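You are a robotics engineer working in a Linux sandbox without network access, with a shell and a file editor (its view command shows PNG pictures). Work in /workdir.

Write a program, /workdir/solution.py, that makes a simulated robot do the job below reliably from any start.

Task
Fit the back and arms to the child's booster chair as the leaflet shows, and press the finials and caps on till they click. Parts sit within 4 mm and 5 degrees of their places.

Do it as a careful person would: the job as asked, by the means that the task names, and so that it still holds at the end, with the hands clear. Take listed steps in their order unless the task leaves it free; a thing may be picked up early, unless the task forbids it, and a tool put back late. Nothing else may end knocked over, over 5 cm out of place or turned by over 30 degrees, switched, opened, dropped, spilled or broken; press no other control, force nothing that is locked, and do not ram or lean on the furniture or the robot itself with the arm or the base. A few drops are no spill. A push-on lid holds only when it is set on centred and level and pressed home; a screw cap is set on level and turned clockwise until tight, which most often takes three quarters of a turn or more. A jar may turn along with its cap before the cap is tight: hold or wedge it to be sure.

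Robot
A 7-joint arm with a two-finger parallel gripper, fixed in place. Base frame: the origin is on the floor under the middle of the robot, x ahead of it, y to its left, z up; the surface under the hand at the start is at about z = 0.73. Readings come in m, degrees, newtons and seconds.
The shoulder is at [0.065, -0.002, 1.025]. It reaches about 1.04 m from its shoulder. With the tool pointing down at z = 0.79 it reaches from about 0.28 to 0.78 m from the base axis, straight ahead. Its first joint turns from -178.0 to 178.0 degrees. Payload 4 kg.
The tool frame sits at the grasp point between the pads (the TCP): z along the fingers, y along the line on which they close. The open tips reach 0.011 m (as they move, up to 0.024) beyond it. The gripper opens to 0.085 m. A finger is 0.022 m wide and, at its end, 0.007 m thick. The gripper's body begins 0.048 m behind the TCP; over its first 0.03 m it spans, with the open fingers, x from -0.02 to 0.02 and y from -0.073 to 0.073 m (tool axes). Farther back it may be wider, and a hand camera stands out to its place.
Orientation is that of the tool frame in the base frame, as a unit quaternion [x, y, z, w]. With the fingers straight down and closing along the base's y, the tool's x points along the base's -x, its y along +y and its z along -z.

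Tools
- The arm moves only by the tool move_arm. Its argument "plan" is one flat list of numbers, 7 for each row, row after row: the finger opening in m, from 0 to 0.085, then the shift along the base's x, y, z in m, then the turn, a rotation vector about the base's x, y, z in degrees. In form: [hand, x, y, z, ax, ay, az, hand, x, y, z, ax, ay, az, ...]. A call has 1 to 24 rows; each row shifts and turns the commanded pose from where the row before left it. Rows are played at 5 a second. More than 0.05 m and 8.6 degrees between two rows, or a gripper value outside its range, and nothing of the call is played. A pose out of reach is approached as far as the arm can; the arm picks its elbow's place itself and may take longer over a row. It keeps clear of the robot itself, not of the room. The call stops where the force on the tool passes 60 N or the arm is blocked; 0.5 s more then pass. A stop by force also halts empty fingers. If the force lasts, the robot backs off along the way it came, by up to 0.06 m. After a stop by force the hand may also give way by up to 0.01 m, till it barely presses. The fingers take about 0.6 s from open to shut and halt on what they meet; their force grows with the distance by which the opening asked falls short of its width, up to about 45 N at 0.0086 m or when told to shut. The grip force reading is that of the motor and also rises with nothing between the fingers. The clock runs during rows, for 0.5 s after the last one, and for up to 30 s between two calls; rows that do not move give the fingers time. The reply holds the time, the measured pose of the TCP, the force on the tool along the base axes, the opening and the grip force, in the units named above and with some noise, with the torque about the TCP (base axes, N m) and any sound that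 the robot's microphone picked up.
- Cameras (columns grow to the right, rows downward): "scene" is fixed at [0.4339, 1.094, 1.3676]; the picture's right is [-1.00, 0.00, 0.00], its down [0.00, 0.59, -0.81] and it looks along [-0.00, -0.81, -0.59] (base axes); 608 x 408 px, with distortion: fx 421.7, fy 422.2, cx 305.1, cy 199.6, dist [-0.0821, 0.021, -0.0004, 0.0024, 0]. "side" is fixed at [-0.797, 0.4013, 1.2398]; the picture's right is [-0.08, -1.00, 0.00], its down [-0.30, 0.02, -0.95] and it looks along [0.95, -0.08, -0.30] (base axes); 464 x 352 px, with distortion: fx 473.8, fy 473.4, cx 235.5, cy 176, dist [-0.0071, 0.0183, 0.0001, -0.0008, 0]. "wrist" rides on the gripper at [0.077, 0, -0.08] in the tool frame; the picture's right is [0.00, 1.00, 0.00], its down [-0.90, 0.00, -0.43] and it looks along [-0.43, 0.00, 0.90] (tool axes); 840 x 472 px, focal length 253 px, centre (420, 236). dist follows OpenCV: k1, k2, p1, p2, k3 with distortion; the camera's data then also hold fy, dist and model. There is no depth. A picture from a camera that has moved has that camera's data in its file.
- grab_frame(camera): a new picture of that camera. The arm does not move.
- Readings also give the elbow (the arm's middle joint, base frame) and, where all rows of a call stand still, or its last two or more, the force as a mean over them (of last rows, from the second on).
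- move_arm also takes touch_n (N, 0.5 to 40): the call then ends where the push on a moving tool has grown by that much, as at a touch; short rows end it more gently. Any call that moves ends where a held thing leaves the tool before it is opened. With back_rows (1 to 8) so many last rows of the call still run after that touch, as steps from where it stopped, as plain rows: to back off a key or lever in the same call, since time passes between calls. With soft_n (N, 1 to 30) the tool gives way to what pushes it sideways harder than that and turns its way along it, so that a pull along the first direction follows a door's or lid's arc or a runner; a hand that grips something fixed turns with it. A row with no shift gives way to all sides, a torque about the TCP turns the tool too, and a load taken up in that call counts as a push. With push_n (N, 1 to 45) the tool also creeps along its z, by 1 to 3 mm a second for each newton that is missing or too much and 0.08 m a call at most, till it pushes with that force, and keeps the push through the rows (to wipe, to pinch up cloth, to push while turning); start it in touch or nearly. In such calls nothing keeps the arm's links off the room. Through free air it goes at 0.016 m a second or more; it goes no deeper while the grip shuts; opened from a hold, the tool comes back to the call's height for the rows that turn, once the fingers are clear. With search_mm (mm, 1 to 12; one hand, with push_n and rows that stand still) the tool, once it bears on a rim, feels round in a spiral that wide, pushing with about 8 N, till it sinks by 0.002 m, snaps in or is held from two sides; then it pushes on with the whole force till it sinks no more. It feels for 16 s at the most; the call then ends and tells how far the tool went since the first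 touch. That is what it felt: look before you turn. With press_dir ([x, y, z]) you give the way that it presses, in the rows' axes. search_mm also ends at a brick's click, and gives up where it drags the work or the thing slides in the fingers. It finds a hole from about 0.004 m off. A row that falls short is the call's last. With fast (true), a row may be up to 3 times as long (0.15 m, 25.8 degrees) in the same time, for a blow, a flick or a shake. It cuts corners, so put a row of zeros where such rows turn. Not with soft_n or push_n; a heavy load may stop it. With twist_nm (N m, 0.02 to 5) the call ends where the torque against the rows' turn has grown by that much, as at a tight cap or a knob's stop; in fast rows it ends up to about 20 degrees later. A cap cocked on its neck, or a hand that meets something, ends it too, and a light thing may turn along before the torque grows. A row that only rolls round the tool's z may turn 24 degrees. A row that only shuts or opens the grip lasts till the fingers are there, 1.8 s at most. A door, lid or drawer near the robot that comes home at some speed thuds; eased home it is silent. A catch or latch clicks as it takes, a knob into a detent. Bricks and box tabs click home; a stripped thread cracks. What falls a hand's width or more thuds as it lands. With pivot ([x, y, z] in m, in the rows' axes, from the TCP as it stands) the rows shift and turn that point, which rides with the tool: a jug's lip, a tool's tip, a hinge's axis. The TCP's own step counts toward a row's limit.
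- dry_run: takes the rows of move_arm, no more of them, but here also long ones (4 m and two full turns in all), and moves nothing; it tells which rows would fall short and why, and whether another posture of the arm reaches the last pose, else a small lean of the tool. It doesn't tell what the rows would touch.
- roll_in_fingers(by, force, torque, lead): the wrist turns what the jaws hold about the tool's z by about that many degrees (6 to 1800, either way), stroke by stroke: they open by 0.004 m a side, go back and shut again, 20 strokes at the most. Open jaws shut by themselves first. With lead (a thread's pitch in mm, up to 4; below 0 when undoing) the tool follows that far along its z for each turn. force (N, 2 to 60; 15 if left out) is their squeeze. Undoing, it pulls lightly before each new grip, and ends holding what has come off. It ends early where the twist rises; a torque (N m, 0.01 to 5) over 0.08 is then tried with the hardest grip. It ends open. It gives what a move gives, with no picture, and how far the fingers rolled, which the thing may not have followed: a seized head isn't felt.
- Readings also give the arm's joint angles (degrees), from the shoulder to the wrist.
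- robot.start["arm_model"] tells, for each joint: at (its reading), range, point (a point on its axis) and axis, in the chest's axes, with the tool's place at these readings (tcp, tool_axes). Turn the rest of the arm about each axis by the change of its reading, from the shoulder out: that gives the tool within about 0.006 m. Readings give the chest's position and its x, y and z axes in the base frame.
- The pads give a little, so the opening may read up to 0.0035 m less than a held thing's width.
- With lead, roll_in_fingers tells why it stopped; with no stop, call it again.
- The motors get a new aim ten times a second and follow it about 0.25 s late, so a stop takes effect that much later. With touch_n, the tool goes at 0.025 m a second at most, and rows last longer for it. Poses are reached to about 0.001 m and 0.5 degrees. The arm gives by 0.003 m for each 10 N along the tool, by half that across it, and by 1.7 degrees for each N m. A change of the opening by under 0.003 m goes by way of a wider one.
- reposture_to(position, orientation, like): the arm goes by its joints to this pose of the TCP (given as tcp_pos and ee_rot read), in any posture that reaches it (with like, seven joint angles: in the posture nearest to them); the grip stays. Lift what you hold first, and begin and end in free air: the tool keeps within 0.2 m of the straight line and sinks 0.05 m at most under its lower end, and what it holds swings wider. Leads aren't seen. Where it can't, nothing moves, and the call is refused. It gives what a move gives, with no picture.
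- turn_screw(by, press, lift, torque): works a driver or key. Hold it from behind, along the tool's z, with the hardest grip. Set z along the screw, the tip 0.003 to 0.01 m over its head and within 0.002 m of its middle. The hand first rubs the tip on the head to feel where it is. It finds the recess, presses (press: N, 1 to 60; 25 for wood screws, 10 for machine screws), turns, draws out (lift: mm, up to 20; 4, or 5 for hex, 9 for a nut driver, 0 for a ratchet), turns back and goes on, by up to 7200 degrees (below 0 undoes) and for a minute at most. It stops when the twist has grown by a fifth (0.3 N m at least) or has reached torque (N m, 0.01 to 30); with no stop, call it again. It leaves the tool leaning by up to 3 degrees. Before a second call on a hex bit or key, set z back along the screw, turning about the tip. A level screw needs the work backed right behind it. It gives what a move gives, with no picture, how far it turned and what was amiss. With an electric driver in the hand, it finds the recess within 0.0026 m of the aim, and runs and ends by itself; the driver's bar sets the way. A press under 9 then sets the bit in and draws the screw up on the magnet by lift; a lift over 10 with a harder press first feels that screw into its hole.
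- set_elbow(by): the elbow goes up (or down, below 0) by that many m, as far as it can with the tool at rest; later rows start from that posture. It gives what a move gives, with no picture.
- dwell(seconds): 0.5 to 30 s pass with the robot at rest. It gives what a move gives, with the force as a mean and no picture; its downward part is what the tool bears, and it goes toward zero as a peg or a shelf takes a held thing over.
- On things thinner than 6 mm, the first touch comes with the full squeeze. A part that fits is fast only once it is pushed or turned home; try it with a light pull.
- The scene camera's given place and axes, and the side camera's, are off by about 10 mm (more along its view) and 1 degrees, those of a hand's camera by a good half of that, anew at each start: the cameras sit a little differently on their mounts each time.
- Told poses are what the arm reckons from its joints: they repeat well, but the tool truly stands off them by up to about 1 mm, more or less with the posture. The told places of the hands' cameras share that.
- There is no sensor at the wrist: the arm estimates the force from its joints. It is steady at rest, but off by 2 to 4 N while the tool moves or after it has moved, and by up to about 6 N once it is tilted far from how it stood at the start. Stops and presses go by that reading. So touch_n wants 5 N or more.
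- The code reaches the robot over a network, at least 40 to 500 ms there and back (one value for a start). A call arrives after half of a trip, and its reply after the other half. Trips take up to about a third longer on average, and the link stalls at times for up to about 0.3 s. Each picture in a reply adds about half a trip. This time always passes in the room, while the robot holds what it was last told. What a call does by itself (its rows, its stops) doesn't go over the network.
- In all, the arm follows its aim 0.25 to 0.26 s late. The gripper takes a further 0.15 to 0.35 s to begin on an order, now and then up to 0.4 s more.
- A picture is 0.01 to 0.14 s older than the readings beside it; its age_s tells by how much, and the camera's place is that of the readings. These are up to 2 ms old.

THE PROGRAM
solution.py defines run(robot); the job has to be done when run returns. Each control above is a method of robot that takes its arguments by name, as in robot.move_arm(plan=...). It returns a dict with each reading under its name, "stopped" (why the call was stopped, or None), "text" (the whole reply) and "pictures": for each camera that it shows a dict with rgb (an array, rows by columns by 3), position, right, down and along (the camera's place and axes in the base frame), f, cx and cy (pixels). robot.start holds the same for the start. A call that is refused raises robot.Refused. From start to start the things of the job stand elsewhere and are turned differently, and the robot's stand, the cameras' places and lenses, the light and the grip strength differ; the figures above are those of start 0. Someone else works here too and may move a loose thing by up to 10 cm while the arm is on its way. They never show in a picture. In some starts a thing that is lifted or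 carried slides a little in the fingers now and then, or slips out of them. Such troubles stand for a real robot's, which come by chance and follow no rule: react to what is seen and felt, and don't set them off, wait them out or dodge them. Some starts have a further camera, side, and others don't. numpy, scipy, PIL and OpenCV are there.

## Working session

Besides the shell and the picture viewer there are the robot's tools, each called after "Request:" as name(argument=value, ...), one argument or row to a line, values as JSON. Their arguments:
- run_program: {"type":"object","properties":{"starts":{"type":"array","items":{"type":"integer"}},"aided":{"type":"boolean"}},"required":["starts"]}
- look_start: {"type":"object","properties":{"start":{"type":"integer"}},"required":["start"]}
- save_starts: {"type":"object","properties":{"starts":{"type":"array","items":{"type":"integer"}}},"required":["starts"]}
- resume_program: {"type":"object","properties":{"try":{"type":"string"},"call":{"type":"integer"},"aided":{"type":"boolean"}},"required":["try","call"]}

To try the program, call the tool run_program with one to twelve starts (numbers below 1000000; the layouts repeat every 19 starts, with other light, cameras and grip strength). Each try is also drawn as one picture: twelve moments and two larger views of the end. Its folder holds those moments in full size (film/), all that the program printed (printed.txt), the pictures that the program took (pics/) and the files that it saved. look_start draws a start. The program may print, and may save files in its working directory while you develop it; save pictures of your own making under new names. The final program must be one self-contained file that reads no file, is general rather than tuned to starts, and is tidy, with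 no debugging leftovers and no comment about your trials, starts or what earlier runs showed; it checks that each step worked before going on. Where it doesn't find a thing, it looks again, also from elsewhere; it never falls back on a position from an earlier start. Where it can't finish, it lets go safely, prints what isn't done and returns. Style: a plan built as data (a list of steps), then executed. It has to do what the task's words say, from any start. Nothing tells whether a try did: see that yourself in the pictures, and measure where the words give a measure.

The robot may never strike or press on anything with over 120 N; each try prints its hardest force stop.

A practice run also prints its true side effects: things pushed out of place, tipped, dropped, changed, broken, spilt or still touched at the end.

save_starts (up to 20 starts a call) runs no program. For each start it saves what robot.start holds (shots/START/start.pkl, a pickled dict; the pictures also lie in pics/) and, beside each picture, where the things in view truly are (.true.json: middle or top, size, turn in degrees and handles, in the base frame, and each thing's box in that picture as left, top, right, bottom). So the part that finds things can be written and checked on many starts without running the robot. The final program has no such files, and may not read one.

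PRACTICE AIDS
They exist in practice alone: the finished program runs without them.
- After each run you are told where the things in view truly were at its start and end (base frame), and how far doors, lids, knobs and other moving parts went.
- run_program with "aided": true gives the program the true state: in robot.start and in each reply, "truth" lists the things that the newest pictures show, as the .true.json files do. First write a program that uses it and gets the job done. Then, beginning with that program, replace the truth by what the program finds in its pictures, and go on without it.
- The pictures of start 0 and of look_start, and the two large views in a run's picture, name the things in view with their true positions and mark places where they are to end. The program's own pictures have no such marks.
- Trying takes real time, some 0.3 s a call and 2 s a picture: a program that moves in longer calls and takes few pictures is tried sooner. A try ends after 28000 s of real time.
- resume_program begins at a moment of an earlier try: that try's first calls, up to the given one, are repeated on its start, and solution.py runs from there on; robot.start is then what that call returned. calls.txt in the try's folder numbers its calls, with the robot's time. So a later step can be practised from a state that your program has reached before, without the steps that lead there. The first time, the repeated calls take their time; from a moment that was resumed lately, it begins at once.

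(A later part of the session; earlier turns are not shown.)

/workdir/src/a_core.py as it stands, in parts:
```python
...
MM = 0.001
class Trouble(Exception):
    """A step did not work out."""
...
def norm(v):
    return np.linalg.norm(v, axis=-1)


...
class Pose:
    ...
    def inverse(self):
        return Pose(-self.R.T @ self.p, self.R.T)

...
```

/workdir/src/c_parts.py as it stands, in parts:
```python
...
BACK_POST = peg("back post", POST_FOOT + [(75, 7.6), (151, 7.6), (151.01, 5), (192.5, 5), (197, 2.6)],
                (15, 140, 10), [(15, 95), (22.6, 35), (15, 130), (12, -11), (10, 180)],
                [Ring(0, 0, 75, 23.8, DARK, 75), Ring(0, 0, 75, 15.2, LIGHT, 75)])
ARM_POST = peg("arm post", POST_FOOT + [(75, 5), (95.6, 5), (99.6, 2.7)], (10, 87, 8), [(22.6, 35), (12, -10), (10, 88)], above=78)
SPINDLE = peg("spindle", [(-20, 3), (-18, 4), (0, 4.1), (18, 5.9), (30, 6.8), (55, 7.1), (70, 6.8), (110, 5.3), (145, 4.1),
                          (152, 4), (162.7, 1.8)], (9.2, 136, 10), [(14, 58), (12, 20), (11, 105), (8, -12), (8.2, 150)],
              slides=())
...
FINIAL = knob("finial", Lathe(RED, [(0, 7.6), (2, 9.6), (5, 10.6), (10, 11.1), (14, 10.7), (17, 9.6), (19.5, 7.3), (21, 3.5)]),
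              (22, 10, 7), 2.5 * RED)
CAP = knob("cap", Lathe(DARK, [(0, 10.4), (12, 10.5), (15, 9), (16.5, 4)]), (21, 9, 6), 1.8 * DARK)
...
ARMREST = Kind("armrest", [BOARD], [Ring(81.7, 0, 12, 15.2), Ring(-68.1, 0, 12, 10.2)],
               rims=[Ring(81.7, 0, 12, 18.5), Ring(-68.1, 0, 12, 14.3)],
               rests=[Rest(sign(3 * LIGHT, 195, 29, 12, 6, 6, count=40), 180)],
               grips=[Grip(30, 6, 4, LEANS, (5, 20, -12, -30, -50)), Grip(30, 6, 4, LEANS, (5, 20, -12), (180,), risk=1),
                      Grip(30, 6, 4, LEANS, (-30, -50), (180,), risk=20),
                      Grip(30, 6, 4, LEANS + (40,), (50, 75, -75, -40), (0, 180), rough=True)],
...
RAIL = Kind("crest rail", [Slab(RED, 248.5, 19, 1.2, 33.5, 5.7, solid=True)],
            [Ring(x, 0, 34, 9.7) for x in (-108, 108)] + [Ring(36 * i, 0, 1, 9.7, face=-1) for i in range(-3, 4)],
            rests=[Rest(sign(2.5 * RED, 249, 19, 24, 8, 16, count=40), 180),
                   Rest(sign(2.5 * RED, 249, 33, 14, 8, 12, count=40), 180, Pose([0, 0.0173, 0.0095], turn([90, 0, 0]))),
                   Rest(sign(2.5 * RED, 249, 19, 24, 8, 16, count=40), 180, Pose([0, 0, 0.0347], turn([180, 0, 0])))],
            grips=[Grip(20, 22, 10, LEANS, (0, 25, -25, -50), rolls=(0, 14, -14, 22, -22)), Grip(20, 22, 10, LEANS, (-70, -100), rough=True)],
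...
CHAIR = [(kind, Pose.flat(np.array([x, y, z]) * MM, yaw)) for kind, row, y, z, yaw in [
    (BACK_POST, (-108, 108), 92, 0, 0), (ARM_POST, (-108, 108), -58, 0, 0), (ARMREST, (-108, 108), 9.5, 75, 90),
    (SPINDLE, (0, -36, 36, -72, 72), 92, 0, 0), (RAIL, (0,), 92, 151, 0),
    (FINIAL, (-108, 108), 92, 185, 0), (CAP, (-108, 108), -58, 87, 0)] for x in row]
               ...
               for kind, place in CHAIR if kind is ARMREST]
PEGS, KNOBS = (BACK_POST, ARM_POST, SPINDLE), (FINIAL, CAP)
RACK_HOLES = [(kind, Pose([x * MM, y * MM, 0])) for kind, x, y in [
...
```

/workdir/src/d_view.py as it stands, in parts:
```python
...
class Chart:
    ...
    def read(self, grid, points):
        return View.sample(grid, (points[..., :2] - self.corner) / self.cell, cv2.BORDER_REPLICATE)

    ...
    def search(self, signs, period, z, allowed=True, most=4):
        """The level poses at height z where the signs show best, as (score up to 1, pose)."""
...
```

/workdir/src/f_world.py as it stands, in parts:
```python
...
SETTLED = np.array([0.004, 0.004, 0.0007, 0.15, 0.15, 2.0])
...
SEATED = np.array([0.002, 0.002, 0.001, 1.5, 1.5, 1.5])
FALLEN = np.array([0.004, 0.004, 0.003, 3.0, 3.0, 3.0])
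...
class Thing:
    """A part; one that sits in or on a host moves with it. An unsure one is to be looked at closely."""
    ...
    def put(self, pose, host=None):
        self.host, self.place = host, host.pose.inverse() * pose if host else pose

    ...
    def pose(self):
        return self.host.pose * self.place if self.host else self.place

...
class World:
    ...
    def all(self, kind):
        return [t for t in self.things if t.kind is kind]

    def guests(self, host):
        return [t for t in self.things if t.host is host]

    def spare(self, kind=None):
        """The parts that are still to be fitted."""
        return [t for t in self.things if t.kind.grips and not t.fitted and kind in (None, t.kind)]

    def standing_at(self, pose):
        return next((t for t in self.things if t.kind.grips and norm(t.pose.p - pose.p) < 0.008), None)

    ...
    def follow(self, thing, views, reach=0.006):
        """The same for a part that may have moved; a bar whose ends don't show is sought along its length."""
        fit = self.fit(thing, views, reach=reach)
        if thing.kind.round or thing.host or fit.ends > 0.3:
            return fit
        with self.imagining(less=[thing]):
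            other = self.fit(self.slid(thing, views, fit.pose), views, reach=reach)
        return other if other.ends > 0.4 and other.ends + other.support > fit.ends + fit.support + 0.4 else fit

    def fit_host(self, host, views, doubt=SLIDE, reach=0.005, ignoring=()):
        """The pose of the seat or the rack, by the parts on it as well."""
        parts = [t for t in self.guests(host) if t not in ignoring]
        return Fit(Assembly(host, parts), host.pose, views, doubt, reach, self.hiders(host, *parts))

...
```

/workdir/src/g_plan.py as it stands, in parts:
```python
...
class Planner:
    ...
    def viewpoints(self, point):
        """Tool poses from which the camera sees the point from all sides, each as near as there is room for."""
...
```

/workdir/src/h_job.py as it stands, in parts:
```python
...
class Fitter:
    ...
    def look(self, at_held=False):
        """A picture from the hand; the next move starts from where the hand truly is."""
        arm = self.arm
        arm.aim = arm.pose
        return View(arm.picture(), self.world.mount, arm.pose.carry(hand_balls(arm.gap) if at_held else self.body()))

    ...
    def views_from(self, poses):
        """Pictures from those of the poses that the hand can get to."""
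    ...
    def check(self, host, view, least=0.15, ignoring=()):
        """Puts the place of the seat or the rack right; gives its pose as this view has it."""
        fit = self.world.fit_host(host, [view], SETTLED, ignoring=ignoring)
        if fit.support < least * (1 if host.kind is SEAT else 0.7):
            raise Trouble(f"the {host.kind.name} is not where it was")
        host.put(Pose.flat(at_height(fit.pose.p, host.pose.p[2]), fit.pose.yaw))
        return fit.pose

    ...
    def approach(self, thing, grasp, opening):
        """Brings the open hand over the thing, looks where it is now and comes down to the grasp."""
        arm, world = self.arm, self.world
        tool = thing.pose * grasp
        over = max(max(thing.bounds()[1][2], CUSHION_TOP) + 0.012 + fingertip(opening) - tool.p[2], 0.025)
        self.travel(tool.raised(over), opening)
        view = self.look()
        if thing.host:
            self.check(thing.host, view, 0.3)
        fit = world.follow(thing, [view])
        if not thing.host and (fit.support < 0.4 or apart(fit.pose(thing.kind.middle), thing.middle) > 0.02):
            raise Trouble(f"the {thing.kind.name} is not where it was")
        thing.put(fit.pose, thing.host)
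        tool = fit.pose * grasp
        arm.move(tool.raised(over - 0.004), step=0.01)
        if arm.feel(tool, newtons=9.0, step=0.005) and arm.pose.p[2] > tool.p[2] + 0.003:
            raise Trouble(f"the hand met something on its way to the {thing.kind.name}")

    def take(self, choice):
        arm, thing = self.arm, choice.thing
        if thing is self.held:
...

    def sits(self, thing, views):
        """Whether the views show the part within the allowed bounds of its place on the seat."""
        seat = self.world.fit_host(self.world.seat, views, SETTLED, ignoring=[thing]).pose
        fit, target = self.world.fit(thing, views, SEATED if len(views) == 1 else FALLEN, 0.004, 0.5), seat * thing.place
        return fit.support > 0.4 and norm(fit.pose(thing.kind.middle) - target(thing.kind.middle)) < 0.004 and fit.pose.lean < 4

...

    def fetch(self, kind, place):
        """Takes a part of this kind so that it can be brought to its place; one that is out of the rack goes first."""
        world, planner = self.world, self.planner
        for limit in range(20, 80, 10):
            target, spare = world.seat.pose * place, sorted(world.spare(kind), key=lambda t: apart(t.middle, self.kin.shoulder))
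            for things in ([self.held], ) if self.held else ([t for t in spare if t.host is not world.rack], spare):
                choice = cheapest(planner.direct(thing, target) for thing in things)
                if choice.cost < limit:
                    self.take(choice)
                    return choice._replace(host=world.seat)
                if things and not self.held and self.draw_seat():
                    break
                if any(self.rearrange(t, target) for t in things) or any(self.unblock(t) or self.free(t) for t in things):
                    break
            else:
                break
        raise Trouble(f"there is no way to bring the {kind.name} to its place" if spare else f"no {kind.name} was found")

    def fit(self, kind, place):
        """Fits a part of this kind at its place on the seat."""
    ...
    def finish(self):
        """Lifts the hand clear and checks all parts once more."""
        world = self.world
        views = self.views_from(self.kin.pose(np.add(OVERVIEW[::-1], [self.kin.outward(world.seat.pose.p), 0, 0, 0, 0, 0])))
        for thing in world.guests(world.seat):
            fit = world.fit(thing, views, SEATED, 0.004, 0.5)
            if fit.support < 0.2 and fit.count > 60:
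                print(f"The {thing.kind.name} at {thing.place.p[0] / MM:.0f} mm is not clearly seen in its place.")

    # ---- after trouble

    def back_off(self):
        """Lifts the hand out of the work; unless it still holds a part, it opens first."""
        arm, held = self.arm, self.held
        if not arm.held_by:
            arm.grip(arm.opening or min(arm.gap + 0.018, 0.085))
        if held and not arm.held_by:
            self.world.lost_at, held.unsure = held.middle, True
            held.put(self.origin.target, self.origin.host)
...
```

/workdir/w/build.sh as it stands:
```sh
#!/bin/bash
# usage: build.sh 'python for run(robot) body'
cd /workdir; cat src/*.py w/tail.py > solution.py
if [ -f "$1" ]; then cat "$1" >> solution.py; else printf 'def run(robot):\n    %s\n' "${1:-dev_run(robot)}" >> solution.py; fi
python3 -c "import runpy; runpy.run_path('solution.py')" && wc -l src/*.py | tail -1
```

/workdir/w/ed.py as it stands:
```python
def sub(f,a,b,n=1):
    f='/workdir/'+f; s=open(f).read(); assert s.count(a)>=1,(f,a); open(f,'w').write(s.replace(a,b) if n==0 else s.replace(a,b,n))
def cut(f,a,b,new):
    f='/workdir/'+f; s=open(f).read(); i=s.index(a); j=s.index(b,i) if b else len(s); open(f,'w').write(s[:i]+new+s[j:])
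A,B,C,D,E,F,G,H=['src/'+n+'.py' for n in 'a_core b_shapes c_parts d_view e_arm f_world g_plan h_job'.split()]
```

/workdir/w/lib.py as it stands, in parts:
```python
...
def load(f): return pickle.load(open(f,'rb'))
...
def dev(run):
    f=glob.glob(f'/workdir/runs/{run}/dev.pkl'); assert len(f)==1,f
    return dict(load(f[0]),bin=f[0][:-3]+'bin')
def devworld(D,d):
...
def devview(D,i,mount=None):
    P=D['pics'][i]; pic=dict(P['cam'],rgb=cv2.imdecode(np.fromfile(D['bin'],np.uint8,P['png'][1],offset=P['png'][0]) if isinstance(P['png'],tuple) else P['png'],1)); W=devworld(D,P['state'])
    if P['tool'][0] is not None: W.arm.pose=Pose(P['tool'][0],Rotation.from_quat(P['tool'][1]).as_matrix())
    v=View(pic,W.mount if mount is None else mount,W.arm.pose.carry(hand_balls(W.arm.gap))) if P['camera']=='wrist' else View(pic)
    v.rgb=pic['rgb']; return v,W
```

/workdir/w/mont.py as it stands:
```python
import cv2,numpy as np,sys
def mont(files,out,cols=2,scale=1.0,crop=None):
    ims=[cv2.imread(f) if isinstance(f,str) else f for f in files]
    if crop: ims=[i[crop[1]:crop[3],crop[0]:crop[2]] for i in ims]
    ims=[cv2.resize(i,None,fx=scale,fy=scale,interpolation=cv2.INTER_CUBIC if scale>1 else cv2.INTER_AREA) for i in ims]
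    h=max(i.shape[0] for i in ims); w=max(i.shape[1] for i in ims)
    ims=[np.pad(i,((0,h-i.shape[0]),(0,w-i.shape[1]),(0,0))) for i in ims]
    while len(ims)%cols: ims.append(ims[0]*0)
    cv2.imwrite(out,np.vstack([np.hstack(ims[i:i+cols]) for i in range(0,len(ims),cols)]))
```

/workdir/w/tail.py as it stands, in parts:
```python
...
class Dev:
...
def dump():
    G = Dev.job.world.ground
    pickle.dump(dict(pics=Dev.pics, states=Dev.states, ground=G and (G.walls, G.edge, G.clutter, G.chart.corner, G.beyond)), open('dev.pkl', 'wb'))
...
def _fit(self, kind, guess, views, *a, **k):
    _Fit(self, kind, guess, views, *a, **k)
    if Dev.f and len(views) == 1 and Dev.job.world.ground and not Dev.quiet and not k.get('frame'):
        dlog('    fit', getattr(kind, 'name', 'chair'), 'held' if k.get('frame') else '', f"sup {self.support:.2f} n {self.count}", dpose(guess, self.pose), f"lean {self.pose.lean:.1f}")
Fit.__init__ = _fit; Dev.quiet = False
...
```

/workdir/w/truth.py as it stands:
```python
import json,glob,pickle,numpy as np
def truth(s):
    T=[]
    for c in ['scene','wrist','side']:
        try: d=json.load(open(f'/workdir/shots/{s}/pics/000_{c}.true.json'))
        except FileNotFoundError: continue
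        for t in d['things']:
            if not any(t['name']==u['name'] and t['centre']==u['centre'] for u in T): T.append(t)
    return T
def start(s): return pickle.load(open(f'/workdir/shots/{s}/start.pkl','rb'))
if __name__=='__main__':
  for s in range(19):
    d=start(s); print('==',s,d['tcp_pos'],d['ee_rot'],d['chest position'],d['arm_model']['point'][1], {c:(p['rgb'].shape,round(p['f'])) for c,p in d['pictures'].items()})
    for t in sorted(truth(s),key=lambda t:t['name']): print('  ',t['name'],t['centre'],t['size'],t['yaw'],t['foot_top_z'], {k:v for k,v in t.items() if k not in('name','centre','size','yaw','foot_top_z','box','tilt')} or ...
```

View /workdir/w/b.png

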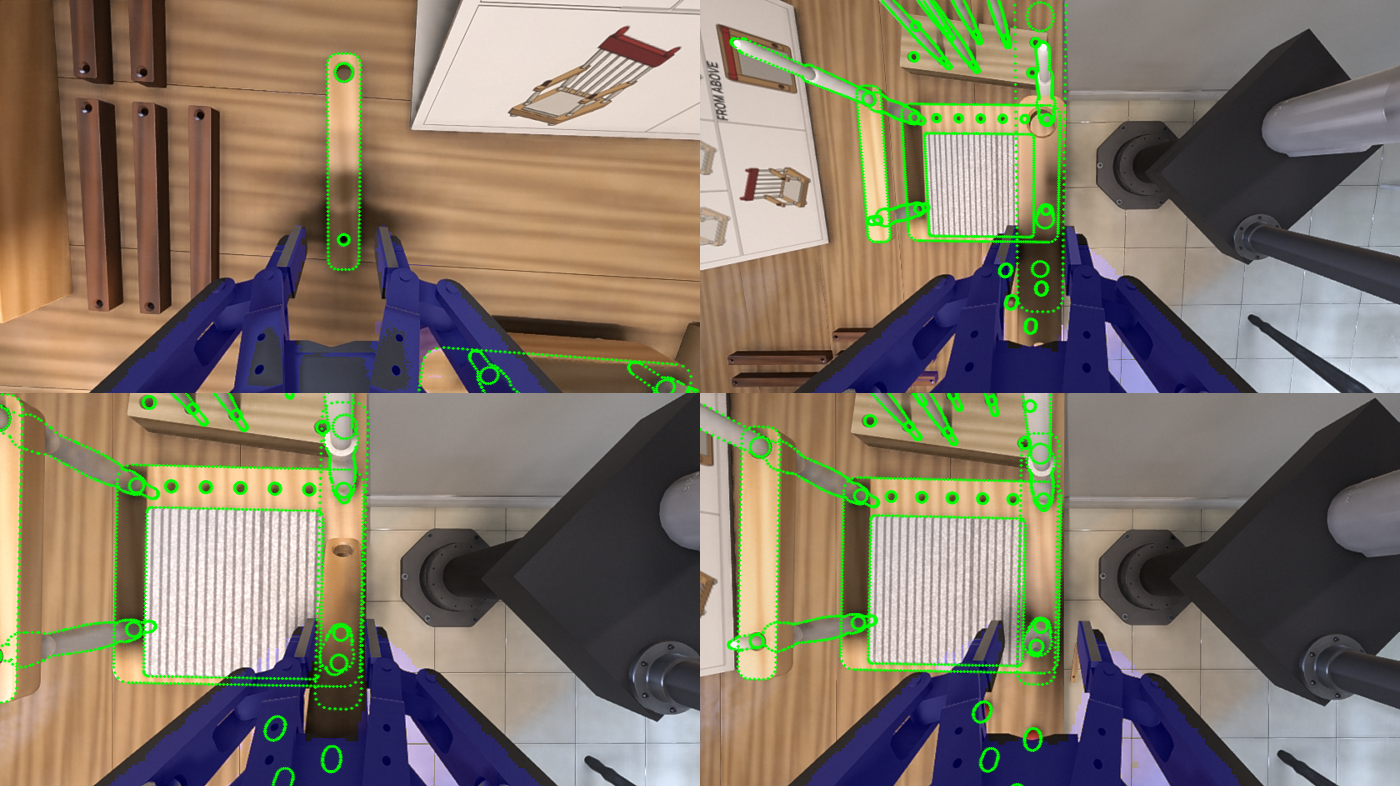

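```bash
cd /workdir/w; ls ../runs/042_start196/film; python3 - <<'E'
import glob,re,numpy as np
S={}
for f in glob.glob('/workdir/runs/0[34][0-9]_*/dev.txt'):
    L=open(f).read().splitlines()
    for i,l in enumerate(L[:-1]):
        m=re.search(r'held (armrest|crest rail) sup (\S+) ends (\S+) n (\d+)',l); t=re.search(r'true-held \[(.*?)\]',L[i+1])
        if m and t:
            e=np.array(t.group(1).split(),float); S.setdefault(m.group(1),[]).append((float(m.group(2)),float(m.group(3)),np.linalg.norm(e),f.split('/')[-2],l[:11]))
for k,v in S.items():
    a=np.array([x[:3] for x in v]); good=a[:,2]<5
    print(k,len(a),good.sum(),'sup pct',np.percentile(a[good,0],[0,1,5,25,50]),'ends',np.percentile(a[good,1],[0,1,5,25,50]))
    print('  bad',[(x[0],x[1],round(x[2]),x[3]) for x in v if x[2]>=5 and '042_start196' not in x[3]][:40])
    print('  low',[(x[0],x[1],round(x[2]),x[3],x[4]) for x in v if x[2]<5 and x[1]<0.25][:30])
E
sed -n '/^class Fit/,/^class Chart/p' ../src/d_view.py
```

```text
00_0s.png
01_31s.png
02_76s.png
03_105s.png
04_136s.png
05_173s.png
06_240s.png
07_306s.png
08_384s.png
09_480s.png
10_626s.png
11_762s.png
armrest 1416 1242 sup pct [0.53   0.6341 0.68   0.78   0.83  ] ends [0.28   0.3941 0.54   0.7    0.77  ]
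  bad [(0.61, 0.81, 7, '030_start116'), (0.57, 0.79, 7, '030_start116'), (0.53, 0.72, 8, '030_start116'), (0.54, 0.41, 6, '030_start116'), (0.52, 0.25, 5, '030_start116'), (0.52, 0.23, 6, '030_start116'), (0.46, 0.36, 8, '030_start116'), (0.59, 0.58, 7, '030_start116'), (0.32, 0.12, 56, '033_start153'), (0.31, 0.12, 56, '033_start153'), (0.33, 0.12, 56, '033_start153'), (0.4, 0.26, 55, '033_start153'), (0.32, 0.18, 55, '033_start153'), (0.37, 0.28, 55, '033_start153'), (0.38, 0.21, 55, '033_start153'), (0.39, 0.22, 55, '033_start153'), (0.4, 0.19, 56, '033_start153'), (0.46, 0.37, 54, '033_start153'), (0.4, 0.33, 55, '033_start153'), (0.34, 0.2, 55, '033_start153'), (0.38, 0.29, 54, '033_start153'), (0.33, 0.17, 55, '033_start153'), (0.4, 0.31, 54, '033_start153'), (0.38, 0.17, 55, '033_start153'), (0.37, 0.19, 55, '033_start153'), (0.37, 0.22, 55, '033_start153'), (0.42, 0.35, 55, '033_start153'), (0.36, 0.34, 55, '033_start153'), (0.36, 0.26, 55, '033_start153'), (0.35, 0.25, 55, '033_start153'), (0.37, 0.35, 54, '033_start153'), (0.41, 0.35, 55, '033_start153'), (0.37, 0.37, 55, '033_start153'), (0.36, 0.37, 55, '033_start153'), (0.37, 0.36, 55, '033_start153'), (0.41, 0.46, 54, '033_start153'), (0.4, 0.37, 54, '033_start153'), (0.5, 0.56, 54, '033_start153'), (0.34, 0.19, 49, '033_start153'), (0.31, 0.11, 49, '033_start153')]
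  low []
crest rail 391 385 sup pct [0.72 0.82 0.86 0.94 0.98] ends [0.   0.   0.   0.   0.27]
  bad [(0.88, 0.0, 6, '035_start179'), (0.9, 0.0, 6, '035_start179'), (0.91, 0.0, 6, '035_start179'), (0.94, 0.0, 6, '035_start179'), (0.92, 0.0, 6, '035_start179'), (0.89, 0.0, 6, '035_start179')]
  low [(0.93, 0.0, 1, '034_start167', '[255 387.8]'), (0.89, 0.0, 1, '034_start167', '[257 389.9]'), (0.95, 0.0, 1, '034_start167', '[259 392.4]'), (0.94, 0.0, 0, '034_start167', '[261 395.2]'), (1.0, 0.0, 1, '034_start167', '[263 398.3]'), (1.0, 0.0, 2, '034_start166', '[269 414.5]'), (1.0, 0.0, 3, '034_start166', '[271 416.6]'), (1.0, 0.0, 3, '034_start166', '[273 419.2]'), (1.0, 0.0, 3, '034_start166', '[275 421.8]'), (1.0, 0.0, 2, '034_start166', '[277 424.6]'), (0.99, 0.0, 1, '035_start177', '[275 434.8]'), (1.0, 0.0, 1, '035_start177', '[277 437.3]'), (0.99, 0.0, 1, '035_start177', '[279 439.8]'), (1.0, 0.0, 1, '035_start177', '[281 442.6]'), (0.97, 0.0, 1, '035_start177', '[283 445.5]'), (1.0, 0.0, 1, '035_start174', '[284 511.6]'), (1.0, 0.0, 0, '035_start174', '[286 514.4]'), (1.0, 0.0, 1, '035_start174', '[288 517.2]'), (1.0, 0.0, 1, '035_start174', '[290 520.3]'), (0.99, 0.0, 1, '035_start174', '[292 523.5]'), (0.99, 0.0, 1, '035_start182', '[278 443.9]'), (0.91, 0.0, 1, '035_start182', '[280 446.1]'), (0.91, 0.0, 1, '035_start182', '[282 448.6]'), (0.92, 0.0, 1, '035_start182', '[284 451.3]'), (0.91, 0.0, 1, '035_start182', '[286 454.5]'), (0.99, 0.0, 1, '042_start208', '[301 590.5]'), (1.0, 0.0, 0, '042_start208', '[303 593.3]'), (0.98, 0.0, 2, '042_start208', '[305 596.3]'), (1.0, 0.0, 1, '042_start208', '[307 599.6]'), (0.95, 0.0, 1, '042_start208', '[309 603.0]')]
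class Fit:
    """The pose at which a part's outline lies on the edges in some views.

    doubt is how far the guess may be off along and about the axes of frame (m, degrees), by default
    the part's own; with mount, the camera's place on the hand is put right as well.
    support is the share of the outline that lies on edges; ends is that share of what runs across the part's x."""

    def __init__(self, kind, guess, views, doubt, reach=0.006, hidden=None, floor=0.0, mount=None, frame=None, shade=0.0):
        self.pose, self.frame, self.mount = guess, frame or guess, mount
        place = self.frame.inverse() * guess
        doubt = np.r_[doubt, np.zeros(6) if mount is None else [0.006] * 3 + [0.7] * 3]
        moved = np.r_[np.zeros(6), np.zeros(6) if mount is None else mount]
        for reach in (*np.geomspace(reach, 0.0012, 5), 0.0012):
            found = [self.rows(kind, view, reach, hidden, floor, shade) for view in views]
            rows, offset, clear, span = (np.concatenate(column) for column in zip(*found))
            crosswise = (unit(rows[:, :3]) @ place.R[:, 0]) ** 2
            rows, prior = rows * doubt, moved / np.where(doubt > 0, doubt, 1)
            step, left = np.zeros(12), offset
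            for width in (1.0, 0.5, 0.3, 0.25):
                weight = clear / (1 + (left / (width * span)) ** 2) ** 2
                info = rows.T @ (rows * weight[:, None]) + np.eye(12)
                step = np.linalg.solve(info, rows.T @ (weight * offset) - prior)
                left = offset - rows @ step
            moved = moved + step * doubt
            self.frame = self.frame.nudged(step[:6] * doubt[:6])
            self.pose = self.frame * place
            if mount is not None:
                self.mount = moved[6:]
                for view in views:
                    view.pose = view.told.nudged(self.mount)
        self.count, found = len(left), clear * (abs(left) < np.maximum(0.5 * span, 1.0))
        self.support = found.sum() / max(self.count, 20)
        self.ends = found @ crosswise / (crosswise.sum() + 2)

    def rows(self, kind, view, *how):
        points, push, *rest = view.match(kind, self.pose, *how)
        rows = [np.hstack([push @ frame.R, np.radians(np.cross(points - frame.p, push)) @ frame.R]) * sign
                for frame, sign in ((self.frame, 1), (view.pose, -1))]
        return np.hstack(rows), *rest


class Chart:
```

```bash
cd /workdir/w; python3 - <<'E'
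from lib import *
for run in ('033_start153','042_start196'):
    D=dev(run); last=None
    for i,P in enumerate(D['pics']):
        W=devworld(D,P['state'])
        T=[(np.round(u['centre'],3).tolist(),u['tilt']) for u in P['truth'] if 'armrest' in u['name'] and 'cap' not in u['name']]
        h=W.held
        if h and h.kind is ARMREST:
            if last!='h':
                Q=D['pics'][i-1]; print(run,'before',i-1,Q['state']['call'],[np.round(t.middle,3).tolist() for t in devworld(D,Q['state']).all(ARMREST)],[(np.round(u['centre'],3).tolist()) for u in Q['truth'] if 'armrest' in u['name'] and 'cap' not in u['name']])
                print('    held',i,P['state']['call'],'tool in part',np.round(h.place.inverse().p*1000),np.round(h.middle,3),T)
            last='h'
        else: last=None
E
grep -n "!!" ../runs/033_start153/dev.txt | head
```

```text
033_start153 before 34 113 [[0.306, 0.716, 0.736], [0.143, 0.62, 0.736]] [[0.305, 0.717, 0.736], [0.142, 0.62, 0.736]]
    held 35 120 tool in part [-12.  -0.  25.] [0.461 0.514 0.995] [([0.305, 0.717, 0.736], 0), ([0.423, 0.554, 0.995], 0)]
033_start153 before 70 199 [[0.306, 0.716, 0.736], [0.143, 0.62, 0.736]] [[0.305, 0.717, 0.736], [0.172, 0.574, 0.736]]
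    held 71 207 tool in part [-12.  -0.  25.] [0.46  0.514 0.995] [([0.305, 0.717, 0.736], 0), ([0.427, 0.549, 0.995], 0)]
033_start153 before 106 286 [[0.306, 0.716, 0.736], [0.146, 0.616, 0.736]] [[0.305, 0.717, 0.736], [0.172, 0.575, 0.736]]
    held 107 294 tool in part [-11.   0.  25.] [0.461 0.513 0.995] [([0.305, 0.717, 0.736], 0), ([0.43, 0.545, 0.995], 0)]
033_start153 before 142 375 [[0.306, 0.716, 0.736], [0.179, 0.593, 0.736]] [[0.305, 0.717, 0.736], [0.137, 0.602, 0.736]]
    held 143 382 tool in part [-15.  -0.  27.] [0.461 0.513 0.995] [([0.305, 0.717, 0.736], 0), ([0.433, 0.543, 0.995], 0)]
042_start196 before 48 171 [[0.447, 0.768, 0.736], [0.24, 0.656, 0.736]] [[0.447, 0.769, 0.736], [0.239, 0.658, 0.736]]
    held 49 178 tool in part [-13.   0.  25.] [0.47  0.509 0.994] [([0.447, 0.769, 0.736], 0), ([0.469, 0.51, 0.994], 0)]
042_start196 before 58 198 [[0.447, 0.768, 0.736], [0.469, 0.509, 0.857]] [[0.447, 0.769, 0.736], [0.469, 0.51, 0.857]]
    held 59 204 tool in part [-57.  -0.  28.] [0.314 0.359 0.995] [([0.273, 0.401, 0.996], 1), ([0.469, 0.51, 0.857], 0)]
373:[179 327.4] !!  lower the armrest does not go into its place
374:[179 327.4] !!  set_down the armrest does not go into its place
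375:[179 327.4] !!  fit the armrest does not go into its place
565:[267 480.9] !!  lower the armrest does not go into its place
566:[267 480.9] !!  set_down the armrest does not go into its place
567:[267 480.9] !!  fit the armrest does not go into its place
755:[354 635.0] !!  lower the armrest does not go into its place
756:[354 635.0] !!  set_down the armrest does not go into its place
757:[354 635.0] !!  fit the armrest does not go into its place
947:[442 784.4] !!  lower the armrest does not go into its place
```

View /workdir/runs/042_start196/film/08_384s.png

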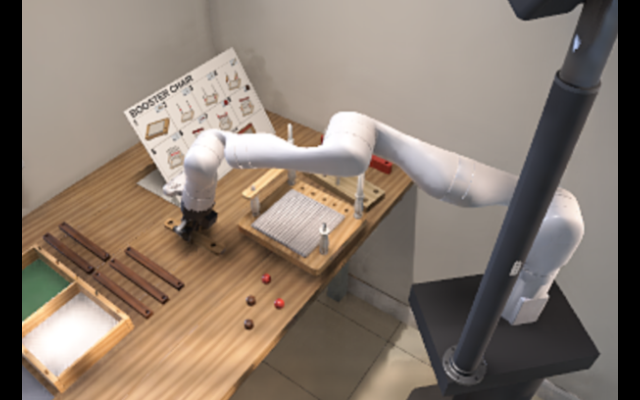

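```bash
cd /workdir/w; sed -n '/^class View/,/^class Fit/p' ../src/d_view.py; cat > vs.py <<'E'
from lib import *
# support of each part right after release, and in the last views
runs=sys.argv[1:]
for run in runs:
    D=dev(run); out=[]
    calls=[P['state']['call'] for P in D['pics']]
    for s in D['states']:
        if s['name']=='verify':
            i=next((k for k,c in enumerate(calls) if c>s['call']),None)
            if i is None: continue
            v,W=devview(D,i); t=next((t for t in W.things if t.unsure and t.host is W.seat),None)
            if t is None or t.kind not in (ARMREST,RAIL): continue
            f=W.fit(t,[v],SEATED,0.004,0.5); out.append(f'{t.kind.name[:4]} {f.support:.2f}/{f.ends:.2f}/{f.count}')
    fin=[s for s in D['states'] if s['name']=='finish']
    if fin:
        I=[k for k,c in enumerate(calls) if c>fin[0]['call']]; V=[devview(D,i) for i in I]; W=V[-1][1]; V=[v for v,_ in V]; out.append(f'| {len(V)}')
        for t in W.guests(W.seat):
            f=W.fit(t,V,SEATED,0.004,0.5); out.append(f'{t.kind.name[:4]} {f.support:.2f}'+(f'/{f.ends:.2f}' if not t.kind.round else ''))
    print(run,*out,flush=True)
E
python3 vs.py $(cd ../runs; ls -d 042_* 035_*)
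```

```text
class View:
    """A picture and its camera; body is what hides a part of it, as balls.

    Colours are kept as logarithms relative to the table's wood, in steps of 1 / GRAIN."""

    def __init__(self, picture, mount=np.zeros(6), body=None):
        axes = np.column_stack([picture["right"], picture["down"], picture["along"]])
        self.told = Pose(picture["position"], Rotation.from_matrix(axes).as_matrix())
        self.pose = self.told.nudged(mount)
        self.focal = np.array([picture["f"], picture.get("fy", picture["f"])], float)
        self.middle = np.array([picture["cx"], picture["cy"]], float) - 0.5
        self.dist = np.array(picture["dist"], float) if "dist" in picture else None
        rgb = cv2.GaussianBlur(np.asarray(picture["rgb"], np.float32), (0, 0), 0.8)
        self.logs = np.int16(GRAIN * np.log((rgb / self.wood(rgb[::4, ::4].reshape(-1, 3)) + 0.15) / 1.15))
        self.slopes = [cv2.Sobel(self.logs, cv2.CV_16S, *d, ksize=1) for d in ((1, 0), (0, 1))]
        self.free = np.full(rgb.shape[:2], 255, np.uint8)
        if body is not None:
            balls = body + [0, 0, 0, 0.001 if mount.any() else 0.005]
            balls = balls[np.linalg.norm(balls[:, :3] - self.pose.p, axis=1) > balls[:, 3] + 0.02]
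            self.free = cv2.resize(np.uint8(255 * (self.depths(balls) > 1)), rgb.shape[1::-1])

    @staticmethod
    def wood(colours):
        r, g, b = (colours + 4).T
        orange = (r > 50) & (r > 1.4 * b) & (r > 1.1 * g) & (r < 1.8 * g) & (g > 1.1 * b)
        return np.median(colours[orange] if orange.sum() > 50 else colours, axis=0).astype(np.float32) + 1

    def pixels(self, points):
        c = self.pose.local(points)
        xy = c[..., :2] / np.maximum(c[..., 2:], 1e-3)
        if self.dist is not None:
            k1, k2, p1, p2, k3 = self.dist
            x, y = xy[..., 0], xy[..., 1]
            r2 = np.minimum(x * x + y * y, 1.5)
            xy = xy * (1 + r2 * (k1 + r2 * (k2 + r2 * k3)))[..., None] + np.stack(
                [2 * p1 * x * y + p2 * (r2 + 2 * x * x), p1 * (r2 + 2 * y * y) + 2 * p2 * x * y], -1)
        return xy * self.focal + self.middle

    def rays(self, pixels):
        xy = (np.asarray(pixels, float) - self.middle) / self.focal
        return np.concatenate([xy, np.ones(xy.shape[:-1] + (1,))], -1) @ self.pose.R.T

    def coarse_rays(self):
        """The directions of every fourth pixel."""
        return np.float32(unit(self.rays(np.stack(np.meshgrid(*[np.arange(1.5, n, 4) for n in self.free.shape[::-1]]), -1))))

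    def depths(self, balls):
        """For every fourth pixel, how far off the nearest of the balls is."""
        to = (balls[:, :3] - self.pose.p).astype(np.float32)
        grazing = np.sqrt(np.maximum(dot(to, to) - balls[:, 3] ** 2, 1e-9)).astype(np.float32)
        return np.array([np.where(along > grazing, along, 9).min(1) for along in (row @ to.T for row in self.coarse_rays())])

    @staticmethod
    def sample(image, pixels, outside=cv2.BORDER_CONSTANT):
        flat = np.clip(pixels, -1e4, 1e4).reshape(-1, 2).astype(np.float32)
        grid = np.concatenate([flat, np.zeros((512 - len(flat) % 512, 2), np.float32)]).reshape(-1, 512, 2)
        values = cv2.remap(image, grid, None, cv2.INTER_LINEAR, borderMode=outside)
        return values.reshape((-1,) + image.shape[2:])[:len(flat)].reshape(pixels.shape[:-1] + image.shape[2:])

    def shows(self, pixels):
        return self.sample(self.free, pixels) > 252

    def colours(self, points, depths=None):
        """The log colours of these places; NaN where they are out of sight, or farther off than depths."""
        pixels = self.pixels(points)
        shown = self.shows(pixels)
        if depths is not None:
            shown &= norm(points - self.pose.p) < self.sample(depths, (pixels - 1.5) / 4)
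        return np.where(shown[..., None], np.float32(self.sample(self.logs, pixels)) / GRAIN, np.nan)

    def ridges(self, known, ground):
        """How much each pixel looks like a part of a peg (above zero); nil on the known balls and off the bare table."""
        colours, rays = np.float32(self.logs) / GRAIN, self.coarse_rays()
        image = cv2.morphologyEx(np.float32(colours @ np.column_stack([PALE + 1.6 * LIGHT, WHITE])), cv2.MORPH_OPEN, disc(2))
        alike = np.tanh(cv2.morphologyEx(image, cv2.MORPH_TOPHAT, disc(17)).max(-1)) * np.clip(2 * colours @ WHITE - 0.4, 0, 1)
        bare = ground.inland(self.pose.p + rays * (TABLE - self.pose.p[2]) / np.minimum(rays[..., 2:], -0.1)) > 0.005
        free = self.free / 255 * cv2.resize(np.float32(bare & (self.depths(known) > 1)), self.free.shape[::-1])
        return cv2.GaussianBlur(np.float32((alike - 0.3) * free), (0, 0), 2)

    def outline(self, kind, pose, hidden, floor):
        """The points of a part's outline that are in sight, with their normals, tints and pixels."""
        points, normals, tints = kind.edges(pose.local(self.pose.p))
        points, normals = pose(points), normals @ pose.R.T
        pixels = self.pixels(points)
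        keep = np.zeros(len(points), bool)
        keep[np.unique(np.round(pixels / 2), axis=0, return_index=True)[1]] = True
        keep &= self.shows(pixels) & (points[:, 2] > floor)
        if hidden is not None and len(hidden):
            keep &= ~behind(hidden, self.pose.p, points)
        return points[keep], normals[keep], tints[keep], pixels[keep]

    def fall(self, places, normals, tints, shade):
        """How fast the tint falls off outward at places beside each outline point; by shade, any edge counts too."""
        right, down = (self.sample(slope, places) for slope in self.slopes)
        x, y = np.float32(unit((normals @ self.pose.R)[:, :2]).T[..., None, None] / (2 * GRAIN))
        over, along = right * x + down * y, right * y - down * x
        fall = np.maximum(-dot(over, tints[:, None]), 0) + shade * np.maximum(abs(over @ LIGHT) - abs(along @ LIGHT), 0)
        return fall * self.shows(places)

    def rate(self, kind, pose, others, hidden, shade):
        """For other poses close to this one, how clear an edge lies under each outline point (0 to 1)."""
        points, normals, tints, _ = self.outline(kind, pose, hidden, 0.0)
        moved = np.einsum("oij,pj->poi", others.R, pose.local(points)) + others.p
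        return np.clip(self.fall(self.pixels(moved), normals, tints, shade) / 0.07, 0, 1)

    def match(self, kind, pose, reach, hidden, floor, shade):
        """Looks across the outline of a part for its edges.

        Gives for each outline point in sight its place, the pixels that it moves for a step along each
        base axis, the pixels to the edge found, how clear that edge is (0 to 1) and the pixels searched."""
        points, normals, tints, pixels = self.outline(kind, pose, hidden, floor)
        across = (normals @ self.pose.R)[:, :2]
        scale = self.focal[0] / self.pose.local(points)[:, 2] / np.maximum(norm(across), 0.2)
        span, steps = np.clip(reach * scale, 2.0, 20.0), np.linspace(-1, 1, 33)
        fall = self.fall(pixels[:, None] + unit(across)[:, None] * np.outer(span, steps)[..., None], normals, tints, shade)
        peak = (fall[:, 1:-1] >= fall[:, :-2]) & (fall[:, 1:-1] > fall[:, 2:])
        best = (np.minimum(fall[:, 1:-1], 0.25) * peak * (1 - 0.6 * steps[1:-1] ** 2)).argmax(1)
        a, b, c = (fall[np.arange(len(fall)), best + i] for i in range(3))
        offset = (steps[best + 1] + np.clip((c - a) / np.maximum(4 * b - 2 * a - 2 * c, 1e-6), -0.5, 0.5) / 16) * span
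        clear = np.clip((b - 0.02) / 0.05, 0, 1) * peak[np.arange(len(fall)), best]
        return points, normals * scale[:, None], offset, clear, span


class Fit:
035_start158 | 4 back 0.78 back 0.84 arm  0.83 arm  0.56 spin 0.76 spin 0.79 spin 0.79 spin 0.80 spin 0.82 cres 0.98/0.85 armr 0.71/0.62 armr 0.88/0.81 fini 0.73 fini 0.93 cap 0.85 cap 0.79
035_start172 | 4 back 0.49 back 0.66 arm  0.79 arm  0.61 spin 0.76 spin 0.79 spin 0.69 spin 0.68 cres 0.93/0.62 armr 0.58/0.52 armr 0.55/0.50 fini 0.64 fini 0.70 cap 0.81 spin 0.74 cap 0.86
035_start173
035_start174 | 4 back 0.84 back 0.83 arm  0.85 arm  0.93 spin 0.90 spin 0.85 spin 0.87 spin 0.89 spin 0.86 cres 0.97/0.85 armr 0.92/0.81 fini 0.94 fini 0.89 cap 0.95 cap 0.98 armr 0.86/0.78
035_start175 | 4 back 0.75 back 0.79 arm  0.80 arm  0.97 spin 0.82 spin 0.83 spin 0.81 spin 0.82 spin 0.86 cres 0.93/0.67 armr 0.85/0.82 armr 0.85/0.75 fini 0.89 fini 0.94 cap 1.00 cap 0.96
035_start176 | 4 back 0.89 back 0.80 arm  0.00 arm  0.86 spin 0.89 spin 0.88 spin 0.87 spin 0.87 spin 0.87 cres 0.99/0.81 armr 0.81/0.68 armr 0.91/0.76 fini 0.98 fini 0.89 cap 1.00 cap 1.00
035_start177 | 4 back 0.80 back 0.86 arm  0.92 arm  0.74 spin 0.88 spin 0.80 spin 0.85 spin 0.87 spin 0.79 cres 0.98/0.84 armr 0.92/0.79 armr 0.75/0.76 fini 0.93 fini 0.90 cap 0.96 cap 0.95
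035_start178 | 4 back 0.87 back 0.84 arm  0.93 arm  0.82 spin 0.93 spin 0.92 spin 0.85 spin 0.90 spin 0.88 cres 0.91/0.80 armr 0.82/0.72 fini 0.81 fini 0.69 cap 0.99 cap 0.95 armr 0.89/0.80
035_start179 | 4 back 0.81 back 0.74 arm  0.82 arm  0.63 spin 0.72 spin 0.71 spin 0.71 spin 0.71 spin 0.65 cres 0.83/0.67 armr 0.72/0.56 cap 0.71 armr 0.87/0.59 fini 0.87 fini 0.77 cap 0.93
035_start180 | 4 back 0.82 back 0.81 arm  0.76 arm  0.89 spin 0.86 spin 0.87 spin 0.80 spin 0.84 spin 0.83 cres 0.90/0.70 armr 0.76/0.64 armr 0.82/0.80 fini 0.97 fini 0.78 cap 0.89 cap 0.88
035_start181 | 4 back 0.73 back 0.85 arm  0.90 arm  0.87 spin 0.88 spin 0.89 spin 0.85 spin 0.79 spin 0.90 cres 0.97/0.86 armr 0.93/0.81 armr 0.88/0.70 fini 0.85 fini 0.89 cap 0.99 cap 0.97
035_start182 | 4 back 0.76 back 0.81 arm  0.87 arm  0.89 spin 0.81 spin 0.88 spin 0.87 spin 0.81 spin 0.86 cres 0.83/0.66 armr 0.71/0.78 fini 0.74 fini 0.86 cap 0.92 cap 0.84 armr 0.84/0.70
042_start195 | 4 back 0.82 back 0.86 arm  0.73 arm  0.75 spin 0.83 spin 0.84 spin 0.85 spin 0.79 spin 0.85 cres 0.98/0.84 armr 0.83/0.66 armr 0.89/0.70 fini 0.90 fini 0.90 cap 0.87 cap 0.86
042_start196 | 4 back 0.80 back 0.78 arm  0.88 arm  0.40 spin 0.84 spin 0.85 spin 0.83 spin 0.86 spin 0.88 cres 1.00/0.90 armr 0.39/0.22 armr 0.91/0.86 fini 0.92 fini 0.87 cap 0.95 cap 0.92
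042_start201 | 4 back 0.83 back 0.81 arm  0.89 arm  0.69 spin 0.85 spin 0.86 spin 0.87 spin 0.85 spin 0.87 cres 0.81/0.79 armr 0.88/0.79 armr 0.86/0.76 fini 0.80 fini 0.92 cap 0.90 cap 0.94
042_start202 | 4 back 0.79 back 0.65 arm  0.70 arm  0.50 spin 0.76 spin 0.81 spin 0.87 spin 0.81 spin 0.86 cres 0.95/0.73 armr 0.82/0.66 armr 0.91/0.79 fini 0.87 fini 0.88 cap 0.77 cap 0.88
042_start204 | 4 back 0.84 back 0.82 arm  0.85 arm  0.77 spin 0.90 spin 0.88 spin 0.91 spin 0.88 spin 0.88 cres 0.90/0.74 armr 0.81/0.72 fini 0.92 fini 0.87 cap 0.94 cap 1.00 armr 0.83/0.75
042_start206 | 4 back 0.80 back 0.89 arm  0.91 arm  0.90 spin 0.91 spin 0.94 spin 0.88 spin 0.93 spin 0.94 cres 0.96/0.69 armr 0.88/0.82 armr 0.92/0.93 fini 0.86 fini 0.93 cap 0.96 cap 1.00
042_start208 | 4 back 0.84 back 0.82 arm  0.83 arm  0.87 spin 0.83 spin 0.85 spin 0.89 spin 0.86 spin 0.86 cres 0.96/0.87 armr 0.87/0.83 armr 0.90/0.89 fini 0.96 fini 0.97 cap 0.92 cap 0.99
042_start209 | 4 back 0.80 back 0.82 arm  0.94 arm  0.88 spin 0.83 spin 0.88 spin 0.80 spin 0.90 spin 0.80 cres 0.97/0.74 armr 0.87/0.83 armr 0.88/0.84 fini 0.90 fini 0.92 cap 1.00 cap 0.98
042_start211 | 4 back 0.81 back 0.76 arm  0.79 arm  0.64 spin 0.85 spin 0.87 spin 0.85 spin 0.85 spin 0.84 cres 0.69/0.70 armr 0.66/0.69 armr 0.82/0.75 fini 0.63 fini 0.77 cap 0.72 cap 0.82
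```

```bash
cd /workdir/w; cat > vs.py <<'E'
from lib import *
R=[]
for run in sys.argv[2:]:
    D=dev(run); calls=[P['state']['call'] for P in D['pics']]
    for s in D['states']:
        if s['name']=='verify':
            i=next((k for k,c in enumerate(calls) if c>s['call']),None)
            if i is None: continue
            v,W=devview(D,i); t=next((t for t in W.spare() if t.host is W.seat),None)
            if t is None: continue
            W.seat.put(W.fit_host(W.seat,[v],SETTLED,ignoring=[t]).pose)
            def meas(t):
                f=W.fit(t,[v],SEATED,0.004,0.5); return f.support,f.ends,f.count,1000*norm(f.pose(t.kind.middle)-t.middle),f.pose.lean
            R.append((run,i,t.kind.name,1,*meas(t)))
            for kind,place in CHAIR:
                if not W.standing_at(W.seat.pose*place) and norm(place.p[:2]-t.place.p[:2])<0.1:
                    u=Thing(kind,W.seat.pose*place,W.seat); R.append((run,i,kind.name,0,*meas(u)))
pickle.dump(R,open(sys.argv[1],'wb'))
E
(python3 vs.py v1.pkl $(cd ../runs; ls -d 042_* 033_*) & python3 vs.py v2.pkl $(cd ../runs; ls -d 034_* 035_*); wait); python3 - <<'E'
import pickle,numpy as np
np.set_printoptions(precision=2,suppress=True,linewidth=170)
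R=pickle.load(open('/workdir/w/v1.pkl','rb'))+pickle.load(open('/workdir/w/v2.pkl','rb'))
for k in ('back post','arm post','armrest','spindle','crest rail','finial','cap'):
    for there in (1,0):
        a=np.array([r[4:] for r in R if r[2]==k and r[3]==there])
        if len(a): 
            q=[0,2,10,50] if there else [50,90,98,100]
            print(k,there,len(a),'sup',np.percentile(a[:,0],q),'ends',np.percentile(a[:,1],q),'n',np.percentile(a[:,2],[0,50]),'pass',((a[:,0]>0.4)&(a[:,3]<4)&(a[:,4]<4)).mean().round(2))
print([r for r in R if r[3]==1 and r[4]<0.5])
E
```

```text
back post 1 88 sup [0.56 0.64 0.7  0.84] ends [0.44 0.49 0.59 0.74] n [53. 63.] pass 1.0
arm post 1 88 sup [0.68 0.71 0.75 0.87] ends [0.46 0.59 0.65 0.77] n [50. 69.] pass 1.0
armrest 1 84 sup [0.41 0.63 0.67 0.75] ends [0.25 0.3  0.44 0.61] n [ 87. 129.] pass 0.99
armrest 0 176 sup [0.4  0.58 0.65 0.71] ends [0.27 0.4  0.48 0.5 ] n [ 41.  106.5] pass 0.48
spindle 1 205 sup [0.45 0.5  0.62 0.82] ends [0.3  0.42 0.53 0.68] n [48. 91.] pass 1.0
spindle 0 547 sup [0.18 0.34 0.45 0.73] ends [0.18 0.34 0.47 0.68] n [ 0. 76.] pass 0.05
crest rail 1 41 sup [0.72 0.74 0.8  0.92] ends [0.18 0.19 0.29 0.51] n [111. 128.] pass 1.0
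crest rail 0 205 sup [0.16 0.26 0.36 0.57] ends [0.21 0.42 0.56 0.58] n [53. 77.] pass 0.0
finial 1 82 sup [0.62 0.65 0.71 0.85] ends [0.43 0.51 0.61 0.77] n [29.  35.5] pass 1.0
finial 0 336 sup [0.12 0.33 0.41 0.49] ends [0.11 0.41 0.51 0.64] n [ 0.  23.5] pass 0.03
cap 1 82 sup [0.6  0.63 0.73 0.9 ] ends [0.42 0.47 0.59 0.78] n [26. 37.] pass 1.0
cap 0 172 sup [0.29 0.43 0.52 0.56] ends [0.29 0.46 0.56 0.65] n [24. 37.] pass 0.12
[('033_start156', 61, 'spindle', 1, np.float64(0.462148407089742), np.float64(0.3222370846128656), 94, np.float64(3.128004107289233), 1.273691710446298), ('033_start160', 56, 'spindle', 1, np.float64(0.4831368813288576), np.float64(0.419669053520609), 89, np.float64(1.3052371016564932), 0.3416587915223073), ('033_start163', 50, 'spindle', 1, np.float64(0.4478010703959606), np.float64(0.5323065533136018), 90, np.float64(1.2471447938881919), 0.18327747633096816), ('042_start196', 85, 'armrest', 1, np.float64(0.41048461184772983), np.float64(0.25320066236371874), 132, np.float64(3.01072972154116), 0.6409780605448221), ('035_start182', 64, 'spindle', 1, np.float64(0.478948716686752), np.float64(0.5282813525048303), 91, np.float64(0.46944894160790157), 0.604345697477857)]
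```

```bash
cd /workdir/w; cat > e.py <<'E'
from ed import *
sub(H,'''            raise Trouble(f"the hand met something on its way to the {thing.kind.name}")
''','''            raise Trouble(f"the hand met something on its way to the {thing.kind.name}")
        if thing.kind in BARS and world.fit(thing, [self.look()]).support < 0.0:
            raise Trouble(f"the {thing.kind.name} has moved along its length")
''')
sub(C,"PEGS, KNOBS = (BACK_POST, ARM_POST, SPINDLE), (FINIAL, CAP)","PEGS, BARS, KNOBS = (BACK_POST, ARM_POST, SPINDLE), (ARMREST, RAIL), (FINIAL, CAP)")
cut(H,'    def sits(self','    def fetch(','''    def sits(self, thing, views, least):
        """Whether the views show the part within the allowed bounds of its place on the seat."""
        seat = self.world.fit_host(self.world.seat, views, SETTLED, ignoring=[thing]).pose
        fit, target = self.world.fit(thing, views, SEATED if len(views) == 1 else FALLEN, 0.004, 0.5), seat * thing.place
        return fit.score > least and norm(fit.pose(thing.kind.middle) - target(thing.kind.middle)) < 0.004 and fit.pose.lean < 4

    def verify(self, thing):
        """Checks that the part sits in its place, from more sides if one look leaves that open."""
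        views, thing.unsure = [self.look()], True
        self.check(self.world.seat, views[0], ignoring=[thing])
        if not self.sits(thing, views, 0.6):
            views += self.views_from(self.planner.viewpoints(thing.middle)[:4])
            if not self.sits(thing, views, 0.42):
                raise Trouble(f"the {thing.kind.name} does not sit in its place")
        thing.fitted, thing.unsure = True, False

''')
cut(H,'            if fit.support < 0.2 and fit.count > 60:','\n    # ---- after','''            if fit.score < 0.35 and fit.count > 150:
                raise Trouble(f"the {thing.kind.name} at {thing.place.p[0] / MM:.0f} mm is not seen in its place")
''')
sub(D,"        self.ends = found @ crosswise / (crosswise.sum() + 2)\n","        self.ends = found @ crosswise / (crosswise.sum() + 2)\n        self.score = (self.support + self.ends) / 2\n")
sub(D,"ends is that share of what runs across the part's x.","ends is that share of what runs across the part's x,\n    and score the mean of the two.")
sub(F,"other.ends + other.support > fit.ends + fit.support + 0.4","other.score > fit.score + 0.2")
sub('w/tail.py','''f"sup {self.support:.2f} n {self.count}", dpose''','''f"sup {self.support:.2f} ends {self.ends:.2f} n {self.count}", dpose''')
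sub('w/tail.py',"if Dev.f and len(views) == 1 and Dev.job.world.ground and not Dev.quiet and not k.get('frame'):","if Dev.f and (len(views) == 1 or Dev.states[-1]['name'] == 'verify') and Dev.job.world.ground and not Dev.quiet and not (k.get('frame') and Dev.job.held):")
sub('w/tail.py',"'held' if k.get('frame') else ''","len(views)")
E
python3 e.py; cd ..; w/build.sh 'dev_run(robot)'
```

```text
  2110 total
```

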